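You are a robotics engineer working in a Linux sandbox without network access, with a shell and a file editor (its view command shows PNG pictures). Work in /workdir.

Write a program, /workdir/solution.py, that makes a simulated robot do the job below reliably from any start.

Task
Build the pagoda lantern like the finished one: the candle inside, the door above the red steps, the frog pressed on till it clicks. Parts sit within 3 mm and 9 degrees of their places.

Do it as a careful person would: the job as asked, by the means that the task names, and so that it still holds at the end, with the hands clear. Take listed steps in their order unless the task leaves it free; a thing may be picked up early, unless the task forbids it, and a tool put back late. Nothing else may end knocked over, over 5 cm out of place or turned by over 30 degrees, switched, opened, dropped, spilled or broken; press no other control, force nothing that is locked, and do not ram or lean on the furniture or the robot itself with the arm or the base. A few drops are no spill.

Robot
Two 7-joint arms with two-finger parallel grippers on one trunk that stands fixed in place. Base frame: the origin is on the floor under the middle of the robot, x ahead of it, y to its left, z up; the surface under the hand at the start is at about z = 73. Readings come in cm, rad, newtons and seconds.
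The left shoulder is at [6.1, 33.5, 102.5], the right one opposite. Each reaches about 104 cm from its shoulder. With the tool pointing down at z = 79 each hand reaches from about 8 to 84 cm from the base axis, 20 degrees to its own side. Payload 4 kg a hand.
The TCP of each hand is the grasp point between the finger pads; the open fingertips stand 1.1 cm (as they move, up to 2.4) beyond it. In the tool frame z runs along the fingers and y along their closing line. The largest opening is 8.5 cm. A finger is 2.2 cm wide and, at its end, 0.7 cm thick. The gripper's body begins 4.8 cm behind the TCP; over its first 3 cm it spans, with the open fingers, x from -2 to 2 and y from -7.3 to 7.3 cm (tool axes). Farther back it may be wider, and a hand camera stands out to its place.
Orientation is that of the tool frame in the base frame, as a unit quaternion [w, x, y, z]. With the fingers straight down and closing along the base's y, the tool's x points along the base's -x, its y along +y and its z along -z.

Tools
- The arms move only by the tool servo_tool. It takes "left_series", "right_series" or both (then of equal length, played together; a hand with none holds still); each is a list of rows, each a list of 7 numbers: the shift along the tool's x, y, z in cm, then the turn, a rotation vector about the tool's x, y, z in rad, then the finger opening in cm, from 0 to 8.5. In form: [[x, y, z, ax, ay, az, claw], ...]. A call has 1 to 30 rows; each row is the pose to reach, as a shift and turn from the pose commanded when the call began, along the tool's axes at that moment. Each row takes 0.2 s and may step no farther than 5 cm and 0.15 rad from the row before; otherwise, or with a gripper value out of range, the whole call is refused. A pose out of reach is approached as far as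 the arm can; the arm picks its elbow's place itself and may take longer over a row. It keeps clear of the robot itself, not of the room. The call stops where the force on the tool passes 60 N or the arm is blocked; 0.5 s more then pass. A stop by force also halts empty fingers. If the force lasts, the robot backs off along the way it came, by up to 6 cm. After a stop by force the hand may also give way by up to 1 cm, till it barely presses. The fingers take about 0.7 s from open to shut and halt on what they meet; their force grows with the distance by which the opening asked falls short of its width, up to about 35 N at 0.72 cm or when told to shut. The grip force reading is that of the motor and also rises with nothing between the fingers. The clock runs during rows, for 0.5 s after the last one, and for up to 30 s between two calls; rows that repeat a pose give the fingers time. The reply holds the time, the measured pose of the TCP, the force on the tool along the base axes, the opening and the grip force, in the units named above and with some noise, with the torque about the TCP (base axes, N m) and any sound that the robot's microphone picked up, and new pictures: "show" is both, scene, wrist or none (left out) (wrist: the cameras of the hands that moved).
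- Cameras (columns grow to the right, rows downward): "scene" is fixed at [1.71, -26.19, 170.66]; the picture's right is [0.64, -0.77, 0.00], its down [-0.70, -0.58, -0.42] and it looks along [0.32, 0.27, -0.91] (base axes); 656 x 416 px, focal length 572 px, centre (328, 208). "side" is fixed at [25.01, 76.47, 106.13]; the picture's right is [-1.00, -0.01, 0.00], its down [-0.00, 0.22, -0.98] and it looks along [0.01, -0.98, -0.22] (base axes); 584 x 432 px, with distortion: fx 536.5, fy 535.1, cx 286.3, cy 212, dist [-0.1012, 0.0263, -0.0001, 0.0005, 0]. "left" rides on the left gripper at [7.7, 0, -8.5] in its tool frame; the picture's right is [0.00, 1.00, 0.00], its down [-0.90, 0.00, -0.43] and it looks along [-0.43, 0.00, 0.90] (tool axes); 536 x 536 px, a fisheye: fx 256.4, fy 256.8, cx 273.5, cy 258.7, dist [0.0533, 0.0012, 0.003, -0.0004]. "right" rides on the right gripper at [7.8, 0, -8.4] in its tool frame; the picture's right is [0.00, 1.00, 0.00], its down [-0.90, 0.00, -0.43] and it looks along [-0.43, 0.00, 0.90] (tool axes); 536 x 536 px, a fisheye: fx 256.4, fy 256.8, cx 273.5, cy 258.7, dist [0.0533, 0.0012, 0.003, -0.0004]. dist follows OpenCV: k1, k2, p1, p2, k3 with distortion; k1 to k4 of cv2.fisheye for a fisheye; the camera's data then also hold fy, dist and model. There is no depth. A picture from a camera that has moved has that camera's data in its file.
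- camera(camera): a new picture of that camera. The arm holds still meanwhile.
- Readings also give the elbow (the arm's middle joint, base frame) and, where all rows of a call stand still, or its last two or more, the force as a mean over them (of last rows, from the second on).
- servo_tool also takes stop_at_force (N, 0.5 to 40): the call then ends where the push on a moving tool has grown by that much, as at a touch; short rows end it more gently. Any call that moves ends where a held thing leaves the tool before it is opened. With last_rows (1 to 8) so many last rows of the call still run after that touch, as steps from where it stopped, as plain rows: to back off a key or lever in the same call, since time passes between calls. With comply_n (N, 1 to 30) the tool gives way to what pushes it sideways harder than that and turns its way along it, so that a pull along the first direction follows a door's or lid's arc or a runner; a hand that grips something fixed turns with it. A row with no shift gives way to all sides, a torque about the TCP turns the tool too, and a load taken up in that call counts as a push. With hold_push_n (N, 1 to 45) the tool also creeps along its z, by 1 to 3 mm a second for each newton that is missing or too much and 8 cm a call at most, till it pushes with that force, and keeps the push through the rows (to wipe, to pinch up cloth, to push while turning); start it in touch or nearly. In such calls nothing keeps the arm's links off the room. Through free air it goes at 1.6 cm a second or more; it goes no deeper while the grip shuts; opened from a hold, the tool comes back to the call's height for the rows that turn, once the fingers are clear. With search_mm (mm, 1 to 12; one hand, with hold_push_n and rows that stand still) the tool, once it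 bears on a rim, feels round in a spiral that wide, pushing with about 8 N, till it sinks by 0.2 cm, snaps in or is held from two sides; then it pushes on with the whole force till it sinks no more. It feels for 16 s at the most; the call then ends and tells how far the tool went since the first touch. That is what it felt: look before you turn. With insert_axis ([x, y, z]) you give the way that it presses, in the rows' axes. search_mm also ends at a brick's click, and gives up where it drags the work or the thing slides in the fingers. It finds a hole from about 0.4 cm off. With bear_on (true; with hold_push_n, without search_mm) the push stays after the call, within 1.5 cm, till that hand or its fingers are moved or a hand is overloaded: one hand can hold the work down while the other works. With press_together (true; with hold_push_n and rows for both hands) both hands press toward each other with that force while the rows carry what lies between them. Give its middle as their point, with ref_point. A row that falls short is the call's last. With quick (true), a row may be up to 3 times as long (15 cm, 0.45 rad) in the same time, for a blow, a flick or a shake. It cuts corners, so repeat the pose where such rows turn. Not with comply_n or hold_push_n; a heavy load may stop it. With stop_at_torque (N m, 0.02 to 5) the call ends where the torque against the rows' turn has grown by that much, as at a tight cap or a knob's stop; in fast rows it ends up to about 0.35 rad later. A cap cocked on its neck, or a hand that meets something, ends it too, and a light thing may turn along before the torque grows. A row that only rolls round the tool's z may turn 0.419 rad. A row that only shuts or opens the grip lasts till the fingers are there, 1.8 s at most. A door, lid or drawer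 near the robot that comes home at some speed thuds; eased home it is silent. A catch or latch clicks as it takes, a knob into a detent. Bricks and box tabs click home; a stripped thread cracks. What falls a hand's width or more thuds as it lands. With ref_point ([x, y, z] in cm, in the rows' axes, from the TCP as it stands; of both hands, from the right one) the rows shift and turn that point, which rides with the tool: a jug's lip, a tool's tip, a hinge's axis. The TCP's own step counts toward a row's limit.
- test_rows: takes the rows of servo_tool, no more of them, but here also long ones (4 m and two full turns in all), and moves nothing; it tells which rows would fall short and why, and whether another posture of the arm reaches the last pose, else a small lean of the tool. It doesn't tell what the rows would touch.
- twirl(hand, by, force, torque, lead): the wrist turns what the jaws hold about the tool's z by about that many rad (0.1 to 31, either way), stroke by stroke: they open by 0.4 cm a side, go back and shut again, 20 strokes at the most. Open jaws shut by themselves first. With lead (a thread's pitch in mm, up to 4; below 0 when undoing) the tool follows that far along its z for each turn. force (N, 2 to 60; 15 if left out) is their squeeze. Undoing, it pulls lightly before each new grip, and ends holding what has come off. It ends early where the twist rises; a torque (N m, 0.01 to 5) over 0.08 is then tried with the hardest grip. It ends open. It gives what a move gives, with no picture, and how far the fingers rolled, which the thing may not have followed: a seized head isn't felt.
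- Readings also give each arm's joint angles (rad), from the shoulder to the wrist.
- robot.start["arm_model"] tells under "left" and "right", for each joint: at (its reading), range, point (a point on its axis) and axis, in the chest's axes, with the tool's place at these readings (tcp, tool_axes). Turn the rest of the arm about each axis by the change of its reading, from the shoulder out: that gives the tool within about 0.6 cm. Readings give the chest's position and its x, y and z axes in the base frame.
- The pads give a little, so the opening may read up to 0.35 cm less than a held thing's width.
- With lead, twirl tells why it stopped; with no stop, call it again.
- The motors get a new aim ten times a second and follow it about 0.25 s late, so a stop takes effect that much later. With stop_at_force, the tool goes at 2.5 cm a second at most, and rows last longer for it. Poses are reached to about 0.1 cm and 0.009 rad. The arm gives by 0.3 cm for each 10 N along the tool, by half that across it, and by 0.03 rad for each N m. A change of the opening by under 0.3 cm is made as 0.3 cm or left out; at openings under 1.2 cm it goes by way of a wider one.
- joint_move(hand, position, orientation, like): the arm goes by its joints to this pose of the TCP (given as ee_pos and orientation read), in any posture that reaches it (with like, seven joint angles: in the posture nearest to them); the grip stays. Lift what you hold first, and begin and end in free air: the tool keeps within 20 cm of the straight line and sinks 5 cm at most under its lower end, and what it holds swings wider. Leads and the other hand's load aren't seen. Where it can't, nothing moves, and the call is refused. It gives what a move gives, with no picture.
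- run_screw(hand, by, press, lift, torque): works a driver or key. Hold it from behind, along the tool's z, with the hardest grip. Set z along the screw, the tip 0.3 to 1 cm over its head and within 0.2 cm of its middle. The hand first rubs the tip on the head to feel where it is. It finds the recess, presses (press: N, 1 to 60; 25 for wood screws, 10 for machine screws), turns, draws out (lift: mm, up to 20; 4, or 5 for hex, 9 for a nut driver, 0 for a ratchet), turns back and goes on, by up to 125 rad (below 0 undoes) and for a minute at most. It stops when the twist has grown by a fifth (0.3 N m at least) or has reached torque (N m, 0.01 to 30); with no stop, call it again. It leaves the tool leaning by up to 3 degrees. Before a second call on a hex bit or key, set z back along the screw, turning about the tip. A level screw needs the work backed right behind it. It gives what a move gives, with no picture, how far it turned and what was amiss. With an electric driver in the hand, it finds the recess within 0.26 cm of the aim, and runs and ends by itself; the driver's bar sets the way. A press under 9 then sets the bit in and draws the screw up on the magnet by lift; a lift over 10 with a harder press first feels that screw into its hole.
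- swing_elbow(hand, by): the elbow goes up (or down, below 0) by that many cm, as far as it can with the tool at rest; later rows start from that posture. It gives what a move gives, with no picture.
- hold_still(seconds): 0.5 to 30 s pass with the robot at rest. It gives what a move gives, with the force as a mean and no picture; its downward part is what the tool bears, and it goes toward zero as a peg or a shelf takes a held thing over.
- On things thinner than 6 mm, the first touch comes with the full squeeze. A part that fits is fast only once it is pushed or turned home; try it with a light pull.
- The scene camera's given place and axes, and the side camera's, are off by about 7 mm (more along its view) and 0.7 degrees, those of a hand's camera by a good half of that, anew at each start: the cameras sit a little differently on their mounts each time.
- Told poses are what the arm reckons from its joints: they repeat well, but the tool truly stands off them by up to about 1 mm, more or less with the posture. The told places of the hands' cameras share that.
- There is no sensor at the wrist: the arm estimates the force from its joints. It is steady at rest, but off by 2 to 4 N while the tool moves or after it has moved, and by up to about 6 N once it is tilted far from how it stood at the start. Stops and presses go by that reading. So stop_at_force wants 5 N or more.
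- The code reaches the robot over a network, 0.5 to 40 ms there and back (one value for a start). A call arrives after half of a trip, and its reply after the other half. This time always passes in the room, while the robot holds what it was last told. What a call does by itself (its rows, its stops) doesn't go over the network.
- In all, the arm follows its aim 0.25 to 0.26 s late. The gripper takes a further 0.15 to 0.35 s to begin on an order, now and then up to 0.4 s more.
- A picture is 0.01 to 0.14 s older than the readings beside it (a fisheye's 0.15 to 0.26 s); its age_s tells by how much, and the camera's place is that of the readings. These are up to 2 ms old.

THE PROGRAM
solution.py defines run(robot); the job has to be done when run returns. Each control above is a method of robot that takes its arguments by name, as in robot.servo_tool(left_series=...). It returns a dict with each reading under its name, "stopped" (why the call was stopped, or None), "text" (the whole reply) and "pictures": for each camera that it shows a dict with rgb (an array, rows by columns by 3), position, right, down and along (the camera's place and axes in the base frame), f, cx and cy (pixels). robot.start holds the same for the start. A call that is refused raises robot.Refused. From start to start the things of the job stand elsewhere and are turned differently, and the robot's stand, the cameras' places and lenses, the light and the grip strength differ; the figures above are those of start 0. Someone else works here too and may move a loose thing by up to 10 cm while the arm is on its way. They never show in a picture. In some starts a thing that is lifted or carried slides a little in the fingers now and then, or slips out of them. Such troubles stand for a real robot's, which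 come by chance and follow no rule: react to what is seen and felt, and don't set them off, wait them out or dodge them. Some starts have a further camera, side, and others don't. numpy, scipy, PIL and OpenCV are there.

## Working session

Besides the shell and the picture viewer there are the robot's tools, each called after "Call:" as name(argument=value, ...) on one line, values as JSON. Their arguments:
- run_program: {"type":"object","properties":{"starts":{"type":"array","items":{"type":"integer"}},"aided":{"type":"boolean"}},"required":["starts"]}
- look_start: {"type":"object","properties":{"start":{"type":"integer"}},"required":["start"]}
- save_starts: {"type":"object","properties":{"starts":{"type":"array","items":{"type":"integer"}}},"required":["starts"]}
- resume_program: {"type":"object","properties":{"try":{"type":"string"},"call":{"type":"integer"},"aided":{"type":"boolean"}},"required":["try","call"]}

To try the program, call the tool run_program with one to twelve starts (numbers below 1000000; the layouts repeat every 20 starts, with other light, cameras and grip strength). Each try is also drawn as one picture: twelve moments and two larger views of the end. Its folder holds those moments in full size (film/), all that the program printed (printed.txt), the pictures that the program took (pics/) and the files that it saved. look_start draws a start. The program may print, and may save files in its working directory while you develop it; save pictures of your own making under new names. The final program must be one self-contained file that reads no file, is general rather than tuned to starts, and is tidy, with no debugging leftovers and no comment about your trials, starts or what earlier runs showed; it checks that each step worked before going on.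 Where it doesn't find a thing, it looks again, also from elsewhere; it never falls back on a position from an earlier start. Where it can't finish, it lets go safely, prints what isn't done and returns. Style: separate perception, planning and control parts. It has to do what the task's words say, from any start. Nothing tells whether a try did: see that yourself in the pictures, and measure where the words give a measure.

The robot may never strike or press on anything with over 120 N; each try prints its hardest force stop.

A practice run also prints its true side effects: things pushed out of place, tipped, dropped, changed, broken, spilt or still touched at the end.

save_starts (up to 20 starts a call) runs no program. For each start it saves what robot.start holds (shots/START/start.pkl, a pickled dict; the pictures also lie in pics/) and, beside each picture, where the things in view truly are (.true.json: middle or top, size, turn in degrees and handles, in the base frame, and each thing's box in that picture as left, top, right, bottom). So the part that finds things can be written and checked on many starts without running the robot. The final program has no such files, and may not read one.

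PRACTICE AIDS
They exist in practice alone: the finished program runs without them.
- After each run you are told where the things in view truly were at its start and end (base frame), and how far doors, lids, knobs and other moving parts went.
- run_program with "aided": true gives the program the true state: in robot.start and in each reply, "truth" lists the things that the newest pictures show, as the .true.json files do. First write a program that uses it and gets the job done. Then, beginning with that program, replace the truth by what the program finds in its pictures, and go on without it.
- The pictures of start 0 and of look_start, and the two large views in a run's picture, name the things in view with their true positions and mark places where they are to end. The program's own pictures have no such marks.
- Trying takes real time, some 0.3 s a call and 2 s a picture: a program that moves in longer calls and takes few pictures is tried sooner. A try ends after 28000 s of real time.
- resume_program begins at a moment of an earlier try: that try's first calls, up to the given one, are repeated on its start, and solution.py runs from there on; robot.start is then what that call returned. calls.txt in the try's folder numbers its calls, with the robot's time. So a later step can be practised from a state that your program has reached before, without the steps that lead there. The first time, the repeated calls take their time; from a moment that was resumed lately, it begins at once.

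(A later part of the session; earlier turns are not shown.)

View /workdir/pics/m.png

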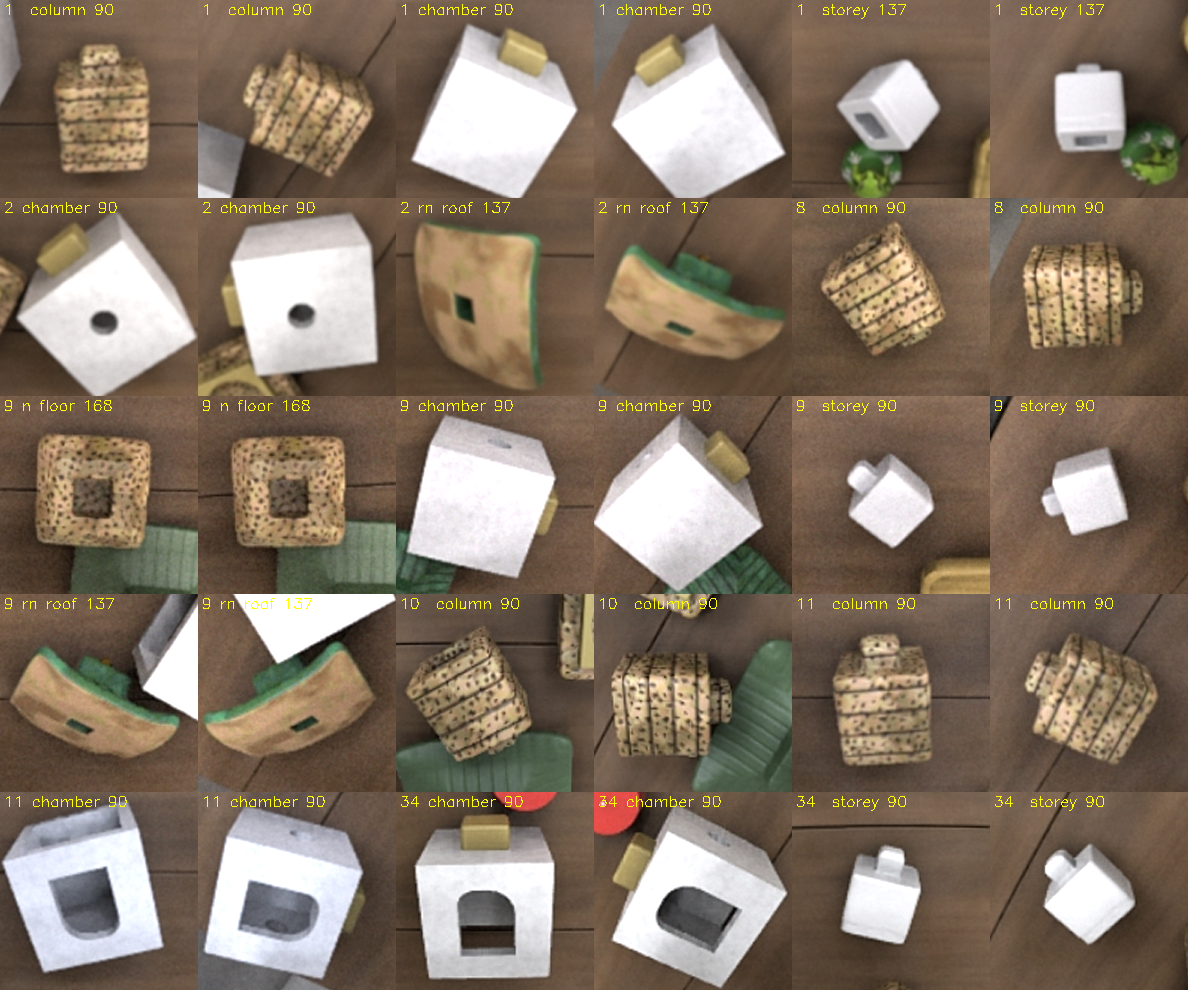

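```bash
cd /workdir && wc -l src/*.py && cat src/a_shapes.py src/b_camera.py
```

```text
  238 src/a_shapes.py
  168 src/b_camera.py
  263 src/c_find.py
  193 src/d_world.py
  326 src/e_plan.py
  133 src/f_control.py
  290 src/g_task.py
 1611 total
"""Builds the pagoda lantern from its loose parts, guided by the two hand cameras.

Lengths are in cm, angles in rad. A pose is a 4 x 4 matrix. A part's own frame has its origin
under the middle of its foot, z up and x toward its front (steps, door, the frog's head).
"""
import itertools
from dataclasses import dataclass
from functools import cache, cached_property, partial

import cv2
import numpy as np
from scipy import ndimage
from scipy.optimize import least_squares
from scipy.spatial import ConvexHull
from scipy.spatial.transform import Rotation

TABLE = 73.0
UP = np.array([0.0, 0.0, 1.0])
QUARTER = np.pi / 2
WOOD, STONE, WHITE, RED, TAN, SAGE, JADE, MOSS, LIME, DARK, BAMBOO, CLOTH = range(12)


# ---------------------------------------------------------------------------------- geometry

def turn(vector):
    return Rotation.from_rotvec(vector).as_matrix()


def turn_vector(matrix):
    return Rotation.from_matrix(matrix[..., :3, :3]).as_rotvec()


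def pose(position=(0, 0, 0), rotation=np.eye(3)):
    matrix = np.eye(4)
    matrix[:3, :3], matrix[:3, 3] = rotation, position
    return matrix


def squared(matrix):
    """The nearest proper pose."""
    return pose(matrix[:3, 3], Rotation.from_matrix(matrix[:3, :3]).as_matrix())


def upright(position, yaw):
    return pose(position, turn(UP * yaw))


def shifted(matrix, shift):
    return pose(matrix[:3, 3] + shift, matrix[:3, :3])


def apply(matrix, points):
    return points @ matrix[:3, :3].T + matrix[:3, 3]


def yaw_of(matrix):
    return np.arctan2(matrix[1, 0] - matrix[0, 1], matrix[0, 0] + matrix[1, 1])


def tilt_of(matrix):
    return np.arccos(np.clip(matrix[2, 2], -1, 1))


def wrap(angle, period=2 * np.pi):
    return (angle + period / 2) % period - period / 2


def unit(vectors):
    return vectors / (np.linalg.norm(vectors, axis=-1, keepdims=True) + 1e-12)


def ring(z, half, corner):
    """Outline of a square with round corners; a circle where corner equals half."""
    angles = np.linspace(0, QUARTER, 7 if corner > 1 else 3 if corner > 0.1 else 1)
    arc = np.column_stack([half - corner + corner * np.cos(angles),
                           half - corner + corner * np.sin(angles), np.full(len(angles), z)])
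    return np.vstack([arc @ turn(UP * k * QUARTER).T for k in range(4)])


def block(bottom, top, half, corner=0.0, bevel=0.0, foot=0.0):
    """A square block with round corners, bevelled at its top and at its foot."""
    levels = (bottom, 0.7 * foot), (bottom + foot, 0), (top - bevel, 0), (top - 0.3 * bevel, 0.3 * bevel), (top, bevel)
    return np.vstack([ring(z, half - inset, max(corner - inset, 0)) for z, inset in levels])


def box(xs, ys, zs):
    return np.array(list(itertools.product(xs, ys, zs)), float)


def blob(centre, radii, pitch=0.0):
    around, along = np.meshgrid(np.arange(8) * np.pi / 4, np.linspace(-1.2, 1.2, 5))
    ball = np.stack([np.cos(around) * np.cos(along), np.sin(around) * np.cos(along), np.sin(along)], -1)
    return (ball.reshape(-1, 3) * radii) @ turn([0, -pitch, 0]).T + centre


def eaves(half, corner, hem, lift, lip, neck, height):
    """Convex pieces of a square roof whose corners curl up."""
    angles = np.array([np.pi / 8, np.pi / 4])
    edge = np.vstack([np.column_stack([np.full(4, half), np.linspace(0, half - corner, 4)]),
                      half - corner + corner * np.column_stack([np.cos(angles), np.sin(angles)])])
    cuts = []
    for point in edge:
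        rise, out = hem + lift * (point[1] / edge[-1, 1]) ** 2.5, point / point.max()
        cuts.append([[*(point - inset * lip * out), rise + up * lip]
                     for inset, up in ((0.5, 0), (0.15, 0.15), (0, 0.5), (0.15, 0.85), (0.5, 1))]
                    + [[*(neck * out), 0], [*(neck * out), 0.9 * height]])
    cuts = np.array(cuts)
    mirrored = cuts[:, :, [1, 0, 2]]
    pieces = [np.vstack([*cuts[:2], *cuts[:2] * [1, -1, 1]]), np.vstack(cuts[1:3]),
              np.vstack(mirrored[1:3]), np.vstack([*cuts[2:], *mirrored[2:]])]
    return [piece @ turn(UP * k * QUARTER).T for k in range(4) for piece in pieces]


class Shape:
    """A body made of convex pieces, each of one material."""

    def __init__(self, pieces, spacing=0.55):
        self.pieces = [(material, points[ConvexHull(points).vertices]) for material, points in pieces]
        self.materials = np.array([material for material, _ in pieces])
        self.corners = np.vstack([points for _, points in self.pieces])
        self.centre = (self.corners.min(0) + self.corners.max(0)) / 2
        self.radius = np.linalg.norm(self.corners - self.centre, axis=1).max()
        planes, edges, sides, owners, faces = [], [], [], [], []
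        for index, (_, points) in enumerate(self.pieces):
            hull = ConvexHull(points)
            normals = hull.equations[:, :3]
            planes.append(np.unique(hull.equations.round(4), axis=0))
            faces += [(points[face], normal, index) for face, normal in zip(hull.simplices, normals)]
            for face, corner in np.ndindex(hull.neighbors.shape):
                other = hull.neighbors[face, corner]
                if face < other and normals[face] @ normals[other] < 0.9999:
                    edges.append(points[np.delete(hull.simplices[face], corner)])
                    sides.append(normals[[face, other]])
                    owners.append(index)
        self.starts = np.cumsum([0] + [len(p) for p in planes[:-1]])
        self.planes = np.vstack(planes)
        self.edges, self.sides, self.owners = np.array(edges), np.array(sides), np.array(owners)
        self.faces, self.spacing = faces, spacing

    @cached_property
    def skin(self):
        """Evenly spread points of the outer surface, with their normals, materials and areas."""
        triangles, normals, owners = (np.array(column) for column in zip(*self.faces))
        areas = np.linalg.norm(np.cross(*(triangles[:, 1:] - triangles[:, :1]).transpose(1, 0, 2)), axis=1) / 2
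        count = int(12 * areas.sum() / self.spacing ** 2)
        chosen = np.searchsorted(np.cumsum(areas), (np.arange(count) + 0.5) * areas.sum() / count)
        points = np.einsum('ij,ijk->ik', np.random.default_rng(0).dirichlet([1, 1, 1], count), triangles[chosen])
        outside = self.depth(points + 0.03 * normals[chosen]) > 0
        points, chosen = points[outside], chosen[outside]
        keys = np.column_stack([np.floor(points / self.spacing), np.round(normals[chosen] * 0.8),
                                self.materials[owners[chosen]]])
        keys, group, sizes = np.unique(keys, axis=0, return_inverse=True, return_counts=True)
        sums = np.zeros((len(keys), 6))
        np.add.at(sums, group.ravel(), np.hstack([points, normals[chosen]]))
        return sums[:, :3] / sizes[:, None], unit(sums[:, 3:]), keys[:, -1].astype(int), sizes * areas.sum() / count

    def depth(self, points):
        """About how far points lie outside the body; below zero inside."""
        heights = points.astype(np.float32) @ self.planes[:, :3].T.astype(np.float32) + self.planes[:, 3].astype(np.float32)
        return np.maximum.reduceat(heights, self.starts, axis=1).min(1)

    def cast(self, origin, rays):
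        """Distance along each ray to the body (inf for a miss) and the material met."""
        slopes = (rays @ self.planes[:, :3].T).astype(np.float32) + np.float32(1e-9)
        lengths = -(self.planes[:, :3] @ origin + self.planes[:, 3]).astype(np.float32) / slopes
        enter = np.maximum.reduceat(np.where(slopes < 0, lengths, -np.inf), self.starts, axis=1)
        leave = np.minimum.reduceat(np.where(slopes > 0, lengths, np.inf), self.starts, axis=1)
        enter[(enter > leave) | (enter < 0)] = np.inf
        return enter.min(1), self.materials[enter.argmin(1)]


# ---------------------------------------------------------------------------------- the parts

@dataclass(eq=False)
class Kind:
    """One kind of part: its shape, its seat in the lantern and where the fingers take it."""
    name: str
    shape: Shape
    level: float            # height of its foot above the table in the finished lantern
    width: float            # across the faces that are gripped
    grip: float             # height of the fingertips above its foot
    symmetry: float         # turn that leaves it looking the same; 0 for any turn
    round: bool = False

    @property
    def outline_turn(self):
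        """The turn that leaves its outline the same; 0 for any turn."""
        return 0.0 if self.round else QUARTER

    def nearest_turn(self, yaw):
        """Of the turns that leave it looking the same, the one nearest to yaw."""
        return yaw - wrap(yaw, self.symmetry) if self.symmetry else yaw


def lantern_kinds():
    steps = np.vstack([box((3.9, 5.55), (-1.56, 1.56), (1.26, 1.55)), box((3.9, 4.15), (-1.56, 1.56), (2.6,))])
    plinth = [(STONE, block(0, 1.26, 5.46, 1.0, 0.2, 0.12)), (STONE, block(1.26, 2.6, 3.9, 0.7, 0.2)), (RED, steps),
              (STONE, block(2.6, 3.7, 1.2, 0.3, 0.2))]
    column = [(STONE, block(0, 4.43, 2.08, 0.39, 0.19, 0.12)), (STONE, block(4.4, 5.5, 0.9, 0.25, 0.2))]
    floor = [(STONE, np.vstack([ring(0, 2.05, 0.3), block(1.15, 2.26, 2.88, 0.54, 0.17)])), (TAN, block(2.26, 2.93, 2.04))]
    candle = [(RED, block(0, 2.32, 1.54, 1.54))]
    chamber = [(WHITE, block(0, 5.4, 2.69)), (TAN, block(5.4, 6.43, 1.01, 0.15, 0.1))]
    large_roof = ([(SAGE, piece) for piece in eaves(5.21, 0.93, 0.2, 0.82, 0.56, 2.0, 2.35)]
                  + [(SAGE, block(2.0, 3.5, 2.0, 0.3, 0.15)), (SAGE, block(3.5, 4.6, 0.75, 0.2, 0.15))])
    storey = [(WHITE, block(0, 3.04, 1.62, 0.35, 0.15, 0.17)), (WHITE, block(3.0, 4.1, 0.65, 0.15, 0.15))]
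    small_roof = ([(JADE, piece) for piece in eaves(3.74, 0.8, 0.07, 0.69, 0.62, 1.4, 2.1)]
                  + [(JADE, block(1.8, 3.3, 1.4, 0.2, 0.1)), (TAN, blob((0, 0, 3.85), (0.36, 0.36, 0.38)))])
    frog = [(MOSS, block(0, 1.55, 1.71, 1.71, 0.59, 0.3)),
            (LIME, blob((0.1, 0, 2.55), (1.45, 0.55, 0.55), 0.45)), (LIME, blob((-0.65, 0, 1.9), (0.7, 1.05, 0.55)))]
    return [Kind('plinth', Shape(plinth), 0.0, 7.8, 1.4, 2 * np.pi),
            Kind('column', Shape(column), 2.6, 4.2, 1.5, QUARTER),
            Kind('floor', Shape(floor), 7.0, 5.8, 0.4, QUARTER),
            Kind('candle', Shape(candle, 0.4), 9.3, 3.1, 1.0, 0.0, round=True),
            Kind('chamber', Shape(chamber), 9.3, 5.4, 2.0, 2 * np.pi),
            Kind('large roof', Shape(large_roof), 14.7, 4.0, 2.45, QUARTER),
            Kind('storey', Shape(storey, 0.4), 18.2, 3.2, 0.6, QUARTER),
            Kind('small roof', Shape(small_roof), 21.2, 2.8, 2.15, QUARTER),
            Kind('frog', Shape(frog, 0.3), 24.5, 3.36, 0.2, 2 * np.pi, round=True)]


KINDS = PLINTH, COLUMN, FLOOR, CANDLE, CHAMBER, LARGE_ROOF, STOREY, SMALL_ROOF, FROG = lantern_kinds()


def fingertip(opening):
    """How far the fingertips stand beyond the TCP."""
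    return np.sqrt(5.75 ** 2 - (opening / 2 - 0.55) ** 2) - 3.3


def hand_pieces(opening):
    """Convex pieces of the gripper as its own camera sees it, in the tool frame."""
    tip, gap = fingertip(opening), opening / 2
    pieces = [np.vstack([box((-1.2, 1.2), (-3.6, 3.6), (-4.9,)), box((-3.5, 3.5), (-5, 5), (-9.5,))])]
    for side in (-1, 1):
        pieces += [np.vstack([box((-1.1, 1.1), (side * gap, side * (gap + 0.75)), (tip,)),
                              box((-1.2, 1.2), (side * gap, side * (gap + 1.5)), (tip - 3.9,))]),
                   np.vstack([box((-1.3, 1.3), (side * (gap + 0.1), side * (gap + 3.2)), (tip - 4.1,)),
                              box((-2, 2), (side * 0.5, side * (5.3 + 0.4 * gap)), (-7.5, -9.5))])]
    return pieces
# ---------------------------------------------------------------------------------- perception: cameras

# Each material against the table's wood, in log units: redness, blueness and brightness; their
# spreads; and how redness and blueness follow the brightness.
LOOKS = np.array([
    [0.00, 0.01, -0.02, 0.018, 0.028, 0.15, -0.07, 0.12],     # wood
    [-0.04, -0.07, 0.30, 0.020, 0.032, 0.26, -0.06, 0.08],    # stone
    [-0.19, 0.21, 0.65, 0.025, 0.035, 0.38, -0.05, 0.05],     # white
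    [0.86, 0.11, -0.46, 0.200, 0.080, 0.45, -0.27, 0.10],     # red
    [-0.10, -0.17, 0.50, 0.018, 0.055, 0.28, -0.06, 0.10],    # tan
    [-0.36, -0.04, 0.20, 0.030, 0.030, 0.25, 0.04, 0.15],     # sage
    [-0.54, -0.06, 0.05, 0.060, 0.045, 0.25, 0.08, 0.19],     # jade
    [-0.52, -0.42, -0.10, 0.110, 0.140, 0.35, 0.14, 0.30],    # moss
    [-0.41, -0.69, 0.43, 0.045, 0.130, 0.24, -0.02, 0.15],    # lime
    [-0.10, 0.12, -1.10, 0.100, 0.100, 0.40, 0.00, 0.00],     # dark
    [-0.06, -0.22, 0.63, 0.012, 0.025, 0.14, -0.06, 0.13],    # bamboo
    [-0.40, 0.55, 0.00, 0.120, 0.200, 0.45, 0.10, -0.20],     # blue cloth
], np.float32)


def camera_pose(picture):
    return squared(pose(picture['position'], np.column_stack([picture['right'], picture['down'], picture['along']])))


class View:
    """One picture of a hand camera, with the tool's pose and opening at that moment."""

    def __init__(self, picture, mount_error, tool, opening):
        self.picture, self.rgb, self.tool, self.opening = picture, picture['rgb'], tool, opening
        self.told = camera_pose(picture)
        self.focal = np.array([picture['f'], picture['fy']])
        self.middle = np.array([picture['cx'], picture['cy']])
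        self.lens = np.array([*picture['dist'][:4][::-1], 1.0])
        self.mount(mount_error)

    def mount(self, error):
        true = self.told @ pose(error[:3], turn(error[3:]))
        self.eye, self.axes = true[:3, 3], true[:3, :3]

    def remounted(self, error):
        return View(self.picture, error, self.tool, self.opening)

    def project(self, points):
        local = (points - self.eye) @ self.axes
        aside = np.hypot(local[..., 0], local[..., 1]) + 1e-9
        angle = np.arctan2(aside, local[..., 2])
        radius = angle * np.polyval(self.lens, np.minimum(angle, 1.5) ** 2)
        return local[..., :2] * (radius / aside)[..., None] * self.focal + self.middle

    def local_rays(self, pixels):
        plane = (pixels - self.middle) / self.focal
        radius = angle = np.linalg.norm(plane, axis=-1)
        for _ in range(6):
            angle = radius / np.polyval(self.lens, angle ** 2)
        return np.concatenate([unit(plane) * np.sin(angle)[..., None], np.cos(angle)[..., None]], -1)

    def on_table(self, pixels):
        rays = self.local_rays(pixels) @ self.axes.T
        return self.eye + rays * ((TABLE - self.eye[2]) / np.minimum(rays[..., 2], -0.05))[..., None]

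    def pixels(self):
        return np.indices(self.rgb.shape[:2])[::-1].transpose(1, 2, 0).astype(float)

    def cover(self, pieces, margin):
        """Mask of the pixels that these convex pieces (points in the base frame) may hide."""
        mask = np.zeros(self.rgb.shape[:2], np.uint8)
        for points in pieces:
            points = points[:: 1 + len(points) // 40]
            between = np.concatenate([(share * points[:, None] + (1 - share) * points).reshape(-1, 3) for share in (0.25, 0.5)])
            ahead = between[unit(between - self.eye) @ self.axes[:, 2] > 0.1]
            if len(ahead) > 2:
                outline = cv2.convexHull(self.project(ahead).astype(np.float32))
                cv2.fillConvexPoly(mask, np.round(outline).astype(np.int32), 1)
        return cv2.dilate(mask, cv2.getStructuringElement(cv2.MORPH_ELLIPSE, (2 * margin + 1,) * 2)) > 0

    @cached_property
    def clear(self):
        """Mask of the pixels that show the room: inside the lens's circle and not behind the gripper."""
        inside = np.linalg.norm(self.pixels() - self.middle, axis=-1) < 1.05 * self.focal[0]
        inside[[0, -1]] = inside[:, [0, -1]] = False
        return inside & ~self.cover([apply(self.tool, piece) for piece in hand_pieces(self.opening)], 2)

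    @cached_property
    def wood(self):
        """The table's colour in this picture: the middle one of the smooth browns below the camera."""
        smooth = cv2.GaussianBlur(self.rgb.astype(np.float32), (0, 0), 1.5) + 6
        red, green, blue = np.log(smooth).transpose(2, 0, 1)
        near = np.linalg.norm((self.on_table(self.pixels()) - self.eye)[..., :2], axis=-1) < 45
        brown = (red - green > 0.1) & (red - green < 0.35) & (green - blue > 0.08) & (green - blue < 0.33)
        chosen = self.clear & near & brown & (np.abs(green - cv2.blur(green, (9, 9))) < 0.03)
        return np.median(smooth[chosen if chosen.sum() > 500 else self.clear], axis=0)

    @cached_property
    def tint(self):
        """The picture in units of the wood's colour."""
        return (cv2.GaussianBlur(self.rgb.astype(np.float32), (0, 0), 0.8) + 6) / self.wood

    @cached_property
    def chances(self):
        """For each material, the chance that a pixel shows it."""
        red, green, blue = np.log(self.tint).transpose(2, 0, 1)
        likely = []
        for redness, blueness, brightness, *spreads, red_slope, blue_slope in LOOKS:
            lit = green - brightness
            gaps = red - green - redness - red_slope * lit, blue - green - blueness - blue_slope * lit, lit
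            likely.append((1 + sum((gap / spread) ** 2 for gap, spread in zip(gaps, spreads)) / 6) ** -4.5 / np.prod(spreads))
        likely = np.array(likely)
        return likely / likely.sum(0)

    @cached_property
    def pattern(self):
        """The fine detail of the picture's brightness, redness and blueness, which hardly depends on the light."""
        red, green, blue = np.log(self.tint).transpose(2, 0, 1)
        shades = np.dstack([0.4 * green, red - green, blue - green]).astype(np.float32)
        return np.tanh(10 * (cv2.GaussianBlur(shades, (0, 0), 0.8) - cv2.GaussianBlur(shades, (0, 0), 5)))

    def sample(self, image, pixels):
        """Values of an image of this view at pixels (rows, columns, 2); zero outside the picture."""
        return cv2.remap(image, pixels.astype(np.float32), None, cv2.INTER_LINEAR)


def grid(xs, ys, z):
    x, y = np.meshgrid(xs, ys, indexing='ij')
    return np.dstack([x, y, np.full(x.shape, z)])


def landmarks(view, spot):
    """SIFT features round a spot of the table: their places on it, their rays and their descriptors."""
    span = np.arange(-16, 16, 0.06)
    places = grid(spot[0] + span, spot[1] + span, TABLE + 1)
    pixels = view.project(places).astype(np.float32)
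    flat = cv2.remap(cv2.cvtColor(view.rgb, cv2.COLOR_RGB2GRAY), pixels, None, cv2.INTER_CUBIC)
    flat = np.clip(flat * (100 / view.wood[1]), 0, 255).astype(np.uint8)
    usable = view.sample(cv2.erode(view.clear.astype(np.uint8), np.ones((21, 21))), pixels)
    sift = cv2.SIFT_create(1500, contrastThreshold=0.012, enable_precise_upscale=True)
    points, descriptors = sift.detectAndCompute(flat, usable)
    if len(points) < 2:
        return None
    at = np.float32([point.pt for point in points])[:, None]
    return at[:, 0] * 0.06, view.local_rays(view.sample(pixels, at)[:, 0]), descriptors


def calibrate(views, spot):
    """The mount error that makes the views agree on what they share, and how many matches bear it out."""
    marked = [(view, marks) for view in views if (marks := landmarks(view, spot))]
    pairs = []
    for (first, a), (second, b) in itertools.combinations(marked, 2):
        matches = [(best.queryIdx, best.trainIdx) for best, rival in cv2.BFMatcher().knnMatch(a[2], b[2], k=2)
                   if best.distance < 0.75 * rival.distance]
        if matches and np.linalg.norm(first.eye - second.eye) > 2:
            i, j = np.array(matches).T
            near = np.linalg.norm(a[0][i] - b[0][j], axis=1) < 3.5
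            pairs.append((first, second, a[1][i[near]], b[1][j[near]]))

    def misfit(error):
        for view in views:
            view.mount(error)
        gaps = [0.3 * error / np.repeat([0.4, 0.007], 3)]
        for first, second, a, b in pairs:
            a, b, base = a @ first.axes.T, b @ second.axes.T, second.eye - first.eye
            spread = np.sqrt((np.cross(base, a) ** 2 + np.cross(base, b) ** 2).sum(1) / 2)
            gaps.append(np.cross(a, b) @ base / spread * first.focal[0] * np.sqrt(40 / max(len(a), 40)))
        return np.concatenate(gaps)

    error = np.zeros(6)
    for scale in (3, 0.5):
        error = least_squares(misfit, error, loss='cauchy', f_scale=scale, x_scale=np.repeat([1, 0.02], 3)).x
    return error, int((np.abs(misfit(error)[6:]) < 0.6).sum())
```

```bash
cd /workdir && cat src/c_find.py
```

```text
# ---------------------------------------------------------------------------------- perception: finding things

@dataclass
class Table:
    """The table top's extent; the wall stands along its far edge."""
    low: np.ndarray
    high: np.ndarray

    def inset(self, points):
        """How far points lie inside the edge."""
        return np.minimum(points[..., :2] - self.low, self.high - points[..., :2]).min(-1)


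def flat_chances(views, places, materials):
    """The mean chance over the views that these places show one of the materials, and how many see them."""
    total, seen = 0, 0
    for view in views:
        pixels = view.project(places)
        total = total + view.sample(view.chances[materials].sum(0) * view.clear, pixels)
        seen = seen + view.sample(view.clear.astype(np.float32), pixels)
    return total / np.maximum(seen, 0.5), seen


def find_table(views):
    places = grid(np.arange(5, 100, 0.25), np.arange(-70, 70, 0.25), TABLE)
    wood = ndimage.binary_opening(flat_chances(views, places, [WOOD])[0] > 0.5, iterations=4)
    labels, count = ndimage.label(wood)
    if not count:
        return None
    top = places[labels == 1 + np.bincount(labels.ravel())[1:].argmax()][:, :2]
    return Table(np.percentile(top, 0.3, axis=0), np.percentile(top, 99.7, axis=0))


def material_kinship():
    """How much a pixel of the second material speaks for a surface of the first."""
    kinship = np.full((len(LOOKS),) * 2, -0.5, np.float32)
    kinship[:, WOOD], kinship[:, DARK] = -1, 0
    kinship[STONE, TAN] = kinship[TAN, STONE] = kinship[JADE, SAGE] = kinship[JADE, MOSS] = 0.2
    kinship[MOSS, LIME] = kinship[LIME, MOSS] = 0.5
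    np.fill_diagonal(kinship, 1)
    return kinship


KINSHIP = material_kinship()


class Evidence:
    """What some views say about where a shape is, leaving out the pixels that known things account for."""

    def __init__(self, views, table, known=()):
        self.views, self.table = views, table
        self.free = [view.clear.copy() for view in views]
        for shape, place in known:
            self.claim(shape, place)

    def claim(self, shape, place):
        for view, free in zip(self.views, self.free):
            free &= ~view.cover([apply(place, points) for _, points in shape.pieces], 1)

    @cached_property
    def votes(self):
        """For each view and material, how much each pixel speaks for it. Wall and floor don't count as white."""
        maps = [np.tensordot(KINSHIP, view.chances, 1) for view in self.views]
        for view, votes in zip(self.views, maps):
            room = self.table.inset(view.on_table(view.pixels())) < 0.7
            votes[WHITE][room] = np.minimum(votes[WHITE][room], 0)
        return maps

    def ask(self, index, points, materials):
        """The votes of one view for these materials at these points, and where it has a say."""
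        pixels = np.rint(self.views[index].project(points)).astype(int)
        free = self.free[index]
        row, column = pixels[..., 1].clip(0, free.shape[0] - 1), pixels[..., 0].clip(0, free.shape[1] - 1)
        return self.votes[index][materials, row, column] * free[row, column], free[row, column]

    def support(self, shape, rotation, positions, budget=2000):
        """Area (cm2 a view) that agrees with the shape at each position, less the area that disagrees."""
        stride = 1 + len(shape.skin[0]) // (2 * budget)
        points, normals, materials, areas = (column[::stride] for column in shape.skin)
        total = np.zeros(len(positions))
        for index, view in enumerate(self.views):
            facing = np.maximum(unit(view.eye - positions - rotation @ shape.centre) @ rotation @ normals.T, 0)
            shown = facing.max(0) > 0
            votes, _ = self.ask(index, positions[:, None] + points[shown] @ rotation.T, materials[shown])
            total += (votes * facing[:, shown]) @ areas[shown] * stride
        return total / len(self.views)

    def agreement(self, shape, place):
        """From -1 to 1, how well the shape is borne out where it can be seen; and how much of it can be."""
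        points, normals, materials, areas = shape.skin
        agreed, seen, whole = 0, 1e-3, 1e-3
        for index, view in enumerate(self.views):
            eye = apply(np.linalg.inv(place), view.eye)
            weights = np.maximum((unit(eye - points) * normals).sum(1), 0) * areas
            front = weights > 0
            weights[front] *= shape.cast(eye, unit(points[front] - eye))[0] > np.linalg.norm(points[front] - eye, axis=1) - 0.4
            votes, free = self.ask(index, apply(place, points), materials)
            agreed, seen, whole = agreed + weights @ votes, seen + weights @ free, whole + weights.sum()
        return agreed / seen, seen / whole

    def climb(self, shape, place, step, swing):
        """Slides and turns the shape on the table to where it is best supported."""
        offsets = grid(np.arange(-2, 3), np.arange(-2, 3), 0).reshape(-1, 3)
        pivot = shape.centre * UP
        for budget in (100, 200, 400, 800):
            tries = []
            for yaw in (0, -swing, swing) if swing else (0,):
                rotation = turn(UP * yaw) @ place[:3, :3]
                positions = apply(place, pivot) - rotation @ pivot + step * offsets
                scores = self.support(shape, rotation, positions, budget)
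                tries.append((scores.max(), pose(positions[scores.argmax()], rotation)))
            score, place = max(tries, key=lambda entry: entry[0])
            step, swing = step / 2, swing / 2
        return score, place

    def search(self, shape, rest, symmetry, near=None, reach=np.inf):
        """The best supported place of a shape that lies in the rest pose, anywhere or near a point."""
        step = np.clip(shape.radius / 3, 0.9, 2.0)
        centres = grid(*(np.arange(low + 1, high - 1, step) for low, high in zip(self.table.low, self.table.high)), TABLE).reshape(-1, 3)
        if near is not None:
            centres = centres[np.linalg.norm(centres[:, :2] - near[:2], axis=1) < reach]
        if not len(centres):
            return -np.inf, rest
        middle = apply(rest, shape.centre * UP) * (1 - UP)
        turns = [upright((0, 0, 0), yaw) @ shifted(rest, -middle) for yaw in np.arange(0, max(symmetry, 0.1) - 0.01, np.pi / 6)]
        rough = self.support(shape, turns[0][:3, :3], centres + turns[0][:3, 3], 40)
        results = []
        for _ in range(3):
            gaps = np.linalg.norm(centres - centres[rough.argmax()], axis=1)
            nearby = centres[gaps < 2.3 * step]
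            scores = np.array([self.support(shape, each[:3, :3], nearby + each[:3, 3], 150) for each in turns])
            which, where = np.unravel_index(scores.argmax(), scores.shape)
            results.append(self.climb(shape, shifted(turns[which], nearby[where]), step / 2.5, 0.2 if symmetry else 0))
            rough[gaps < 1.5 * shape.radius] = -np.inf
        return max(results, key=lambda entry: entry[0])


# ---------------------------------------------------------------------------------- perception: exact poses

def outline(shape, place, view):
    """Points of the shape's visible edges, in its own frame, with their outward directions and materials."""
    eye = apply(np.linalg.inv(place), view.eye)
    facing = np.einsum('ijk,ik->ij', shape.sides, unit(eye - shape.edges[:, 0]))
    rim = (facing[:, 0] > 0) != (facing[:, 1] > 0)
    lengths = np.linalg.norm(shape.edges[:, 1] - shape.edges[:, 0], axis=1) * rim
    spacing = 3 * np.linalg.norm(eye - shape.centre) / view.focal[0]
    along = np.arange(spacing / 2, lengths.sum(), spacing)
    edge = np.searchsorted(np.cumsum(lengths), along)
    start, run = shape.edges[edge, 0], shape.edges[edge, 1] - shape.edges[edge, 0]
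    points = start + run * ((along - np.cumsum(lengths)[edge]) / lengths[edge] + 1)[:, None]
    outward = unit(np.cross(run, points - eye))
    outward *= np.sign((outward * shape.sides[edge].sum(1)).sum(1))[:, None]
    materials = shape.materials[shape.owners[edge]]
    distance, beyond = shape.cast(eye, unit(points + 0.08 * outward - eye))
    behind = distance - np.linalg.norm(points - eye, axis=1)
    keep = (behind > -0.15) & ((beyond != materials) | np.isinf(behind)) & (materials != LIME)
    return points[keep], outward[keep], materials[keep]


def edge_offsets(view, free, pixels, normals, materials, reach):
    """How far along each normal the picture shows that material's edge, and how plainly (0 to 1)."""
    steps = np.arange(-reach - 4, reach + 4.01, 0.5)
    tangents = normals[:, ::-1] * [1, -1]
    strips = [pixels[:, None] + steps[:, None] * normals[:, None] + aside * tangents[:, None] for aside in (-3, -1.5, 0, 1.5, 3)]
    red, green, blue = np.mean([view.sample(view.tint, strip) for strip in strips], axis=0).transpose(2, 0, 1)
    change = ndimage.gaussian_filter1d(np.array([0.25 * green, red - green, blue - green]), 1.5, axis=2, order=1)
    own = np.zeros(green.shape)
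    for material in np.unique(materials):
        kin = view.chances[KINSHIP[material] >= 0.5].sum(0)
        own[materials == material] = np.mean([view.sample(kin, strip[materials == material]) for strip in strips], axis=0)
    drop = ndimage.correlate1d(own, np.r_[np.ones(6), np.zeros(5), -np.ones(6)] / 6, axis=1)
    strength = np.linalg.norm(change, axis=0)
    merit = strength * (0.1 + np.maximum(drop, 0)) * np.exp(-0.5 * (steps / reach) ** 2) * (np.abs(steps) <= reach)
    best, rows = merit.argmax(1).clip(2, len(steps) - 3), np.arange(len(pixels))
    best += strength[rows[:, None], best[:, None] + [-1, 0, 1]].argmax(1) - 1
    before, peak, after = (strength[rows, best + k] for k in (-1, 0, 1))
    offsets = steps[best] + 0.5 * np.clip(0.5 * (before - after) / np.minimum(before - 2 * peak + after, -1e-6), -1, 1)
    usable = view.sample(free.astype(np.float32), strips[2])[:, np.abs(steps) <= 2].min(1) > 0.5
    return offsets, usable * np.clip(peak / 0.02, 0, 1) * np.clip(0.15 + drop[rows, best], 0, 1)


def swayed(place, pivot, change):
    """A pose after three shifts and three turns in the axes of a pivot."""
    return pivot @ pose(change[:3], turn(change[3:])) @ np.linalg.inv(pivot) @ place


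def fit(shape, place, evidence, slack, reaches=(7, 5, 3, 3), expected=None, pivot=None):
    """Moves the shape till its edges lie on those in the pictures. Returns the pose and how much plain edge fits.

    slack tells how far it may be from the expected pose: three shifts and three turns about its middle or a pivot.
    """
    expected = place if expected is None else expected
    pivot = pose(apply(expected, shape.centre)) if pivot is None else pivot
    posed = partial(swayed, expected, pivot)
    start = np.linalg.inv(pivot) @ place @ np.linalg.inv(expected) @ pivot
    change, slack, merit = np.r_[start[:3, 3], turn_vector(start)], np.maximum(slack, 1e-4), 0.0
    for reach in reaches:
        rows = []
        for view, free in zip(evidence.views, evidence.free):
            place = posed(change)
            points, outward, materials = outline(shape, place, view)
            if len(points):
                pixels = view.project(apply(place, points))
                normals = unit(view.project(apply(place, points + 0.02 * outward)) - pixels)
                slopes = [((view.project(apply(posed(change + 1e-3 * axis), points)) - pixels) * normals).sum(1) * 1e3 for axis in np.eye(6)]
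                rows.append(np.column_stack([*slopes, *edge_offsets(view, free, pixels, normals, materials, reach)]))
        if not rows:
            break
        rows = np.vstack(rows)
        slopes, offsets, plain, step = rows[:, :6], rows[:, 6], rows[:, 7], np.zeros(6)
        for scale in (reach, reach / 2, reach / 3, reach / 3):
            weights = 0.15 * plain / (1 + ((offsets - slopes @ step) / scale) ** 2)
            step = np.linalg.solve(slopes.T * weights @ slopes + np.diag(slack ** -2.0), slopes.T * weights @ offsets - change / slack ** 2)
        change = change + step
        merit = plain @ np.exp(-(offsets - slopes @ step) ** 2 / 2)
    return posed(change), merit


def face_steps(place, evidence):
    """The plinth's pose, turned by quarters so that its front is where the red steps are."""
    turns = [place @ upright((0, 0, 0), k * QUARTER) for k in range(4)]
    red = [flat_chances(evidence.views, apply(each, grid([4.2, 4.6, 5.0], [-1, 0, 1], 2.0)), [RED])[0].mean() for each in turns]
    return turns[int(np.argmax(red))]


def face_door(place, evidence):
    """The chamber's pose, turned by quarters so that its front is the door; and by what margin that is so.

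    The door is dark over its whole width, a side has one small window, the back is plain.
    """
    def patch(ys, zs):
        return box((2.69,), ys, zs)[None]

    patches = patch((-1.8, -1.6, 1.6, 1.8), (3.0, 3.4, 3.8)), patch((-0.7, 0.7), (3.5, 3.65, 3.8)), patch((-0.3, 0, 0.3), (2.9, 3.1, 3.3))
    turns, costs = [place @ upright((0, 0, 0), k * QUARTER) for k in range(4)], np.zeros(4)
    for view, free in zip(evidence.views, evidence.free):
        for k, face in enumerate(turns):
            sight = view.eye - apply(face, np.array([2.69, 0, 3]))
            quality = np.clip((unit(sight) @ face[:3, 0] - 0.25) / 0.2, 0, 1) * min(1, 25 / np.linalg.norm(sight)) ** 2
            pixels = [view.project(apply(face, points)) for points in patches]
            if quality and all(view.sample(free.astype(np.float32), each).min() > 0.5 for each in pixels):
                wall, door, window = (np.log(view.sample(view.tint, each)[..., 1].mean()) for each in pixels)
                door, window = np.clip(abs(wall - door) / 0.4, 0, 1), np.clip(abs(wall - window) / 0.2, 0, 1)
                for front in range(4):
                    costs[front] += quality * (2 * (door - (k == front)) ** 2 + (window - ((k - front) % 4 != 2)) ** 2)
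    return turns[int(costs.argmin())], np.sort(costs)[1] - costs.min()


def face_frog(place, evidence, within=np.pi):
    """The frog's pose, turned about its axis to fit its four pale feet and its bright green body."""
    feet = np.vstack([box(np.array([-0.15, 0, 0.15]) + x, np.array([-0.15, 0, 0.15]) + side * y, (1.5,))
                      for x, y in ((1.07, 0.9), (-0.12, 1.38)) for side in (-1, 1)])
    body = np.array([(1.15, 0, 3.05), (0.9, 0, 3.05), (0.5, 0, 3.0), (-0.5, 0, 2.5), (-1.1, 0, 2.0), (-0.7, 0.7, 2.1), (-0.7, -0.7, 2.1)])
    turns = [place @ upright((0, 0, 0), yaw) for yaw in np.arange(-within, within, 0.02)]
    scores = sum(flat_chances(evidence.views, np.array([apply(each, points) for each in turns]), materials)[0].mean(1)
                 for points, materials in ((feet, [WHITE, SAGE]), (body, [LIME])))
    return turns[int(ndimage.gaussian_filter1d(scores, 3, mode='nearest').argmax())]


@cache
def lantern(count):
    """The shape of the lantern's lowest parts, so many of them, when they sit in their places."""
    return Shape([(material, points + UP * kind.level) for kind in KINDS[:count] for material, points in kind.shape.pieces], 0.8)
```

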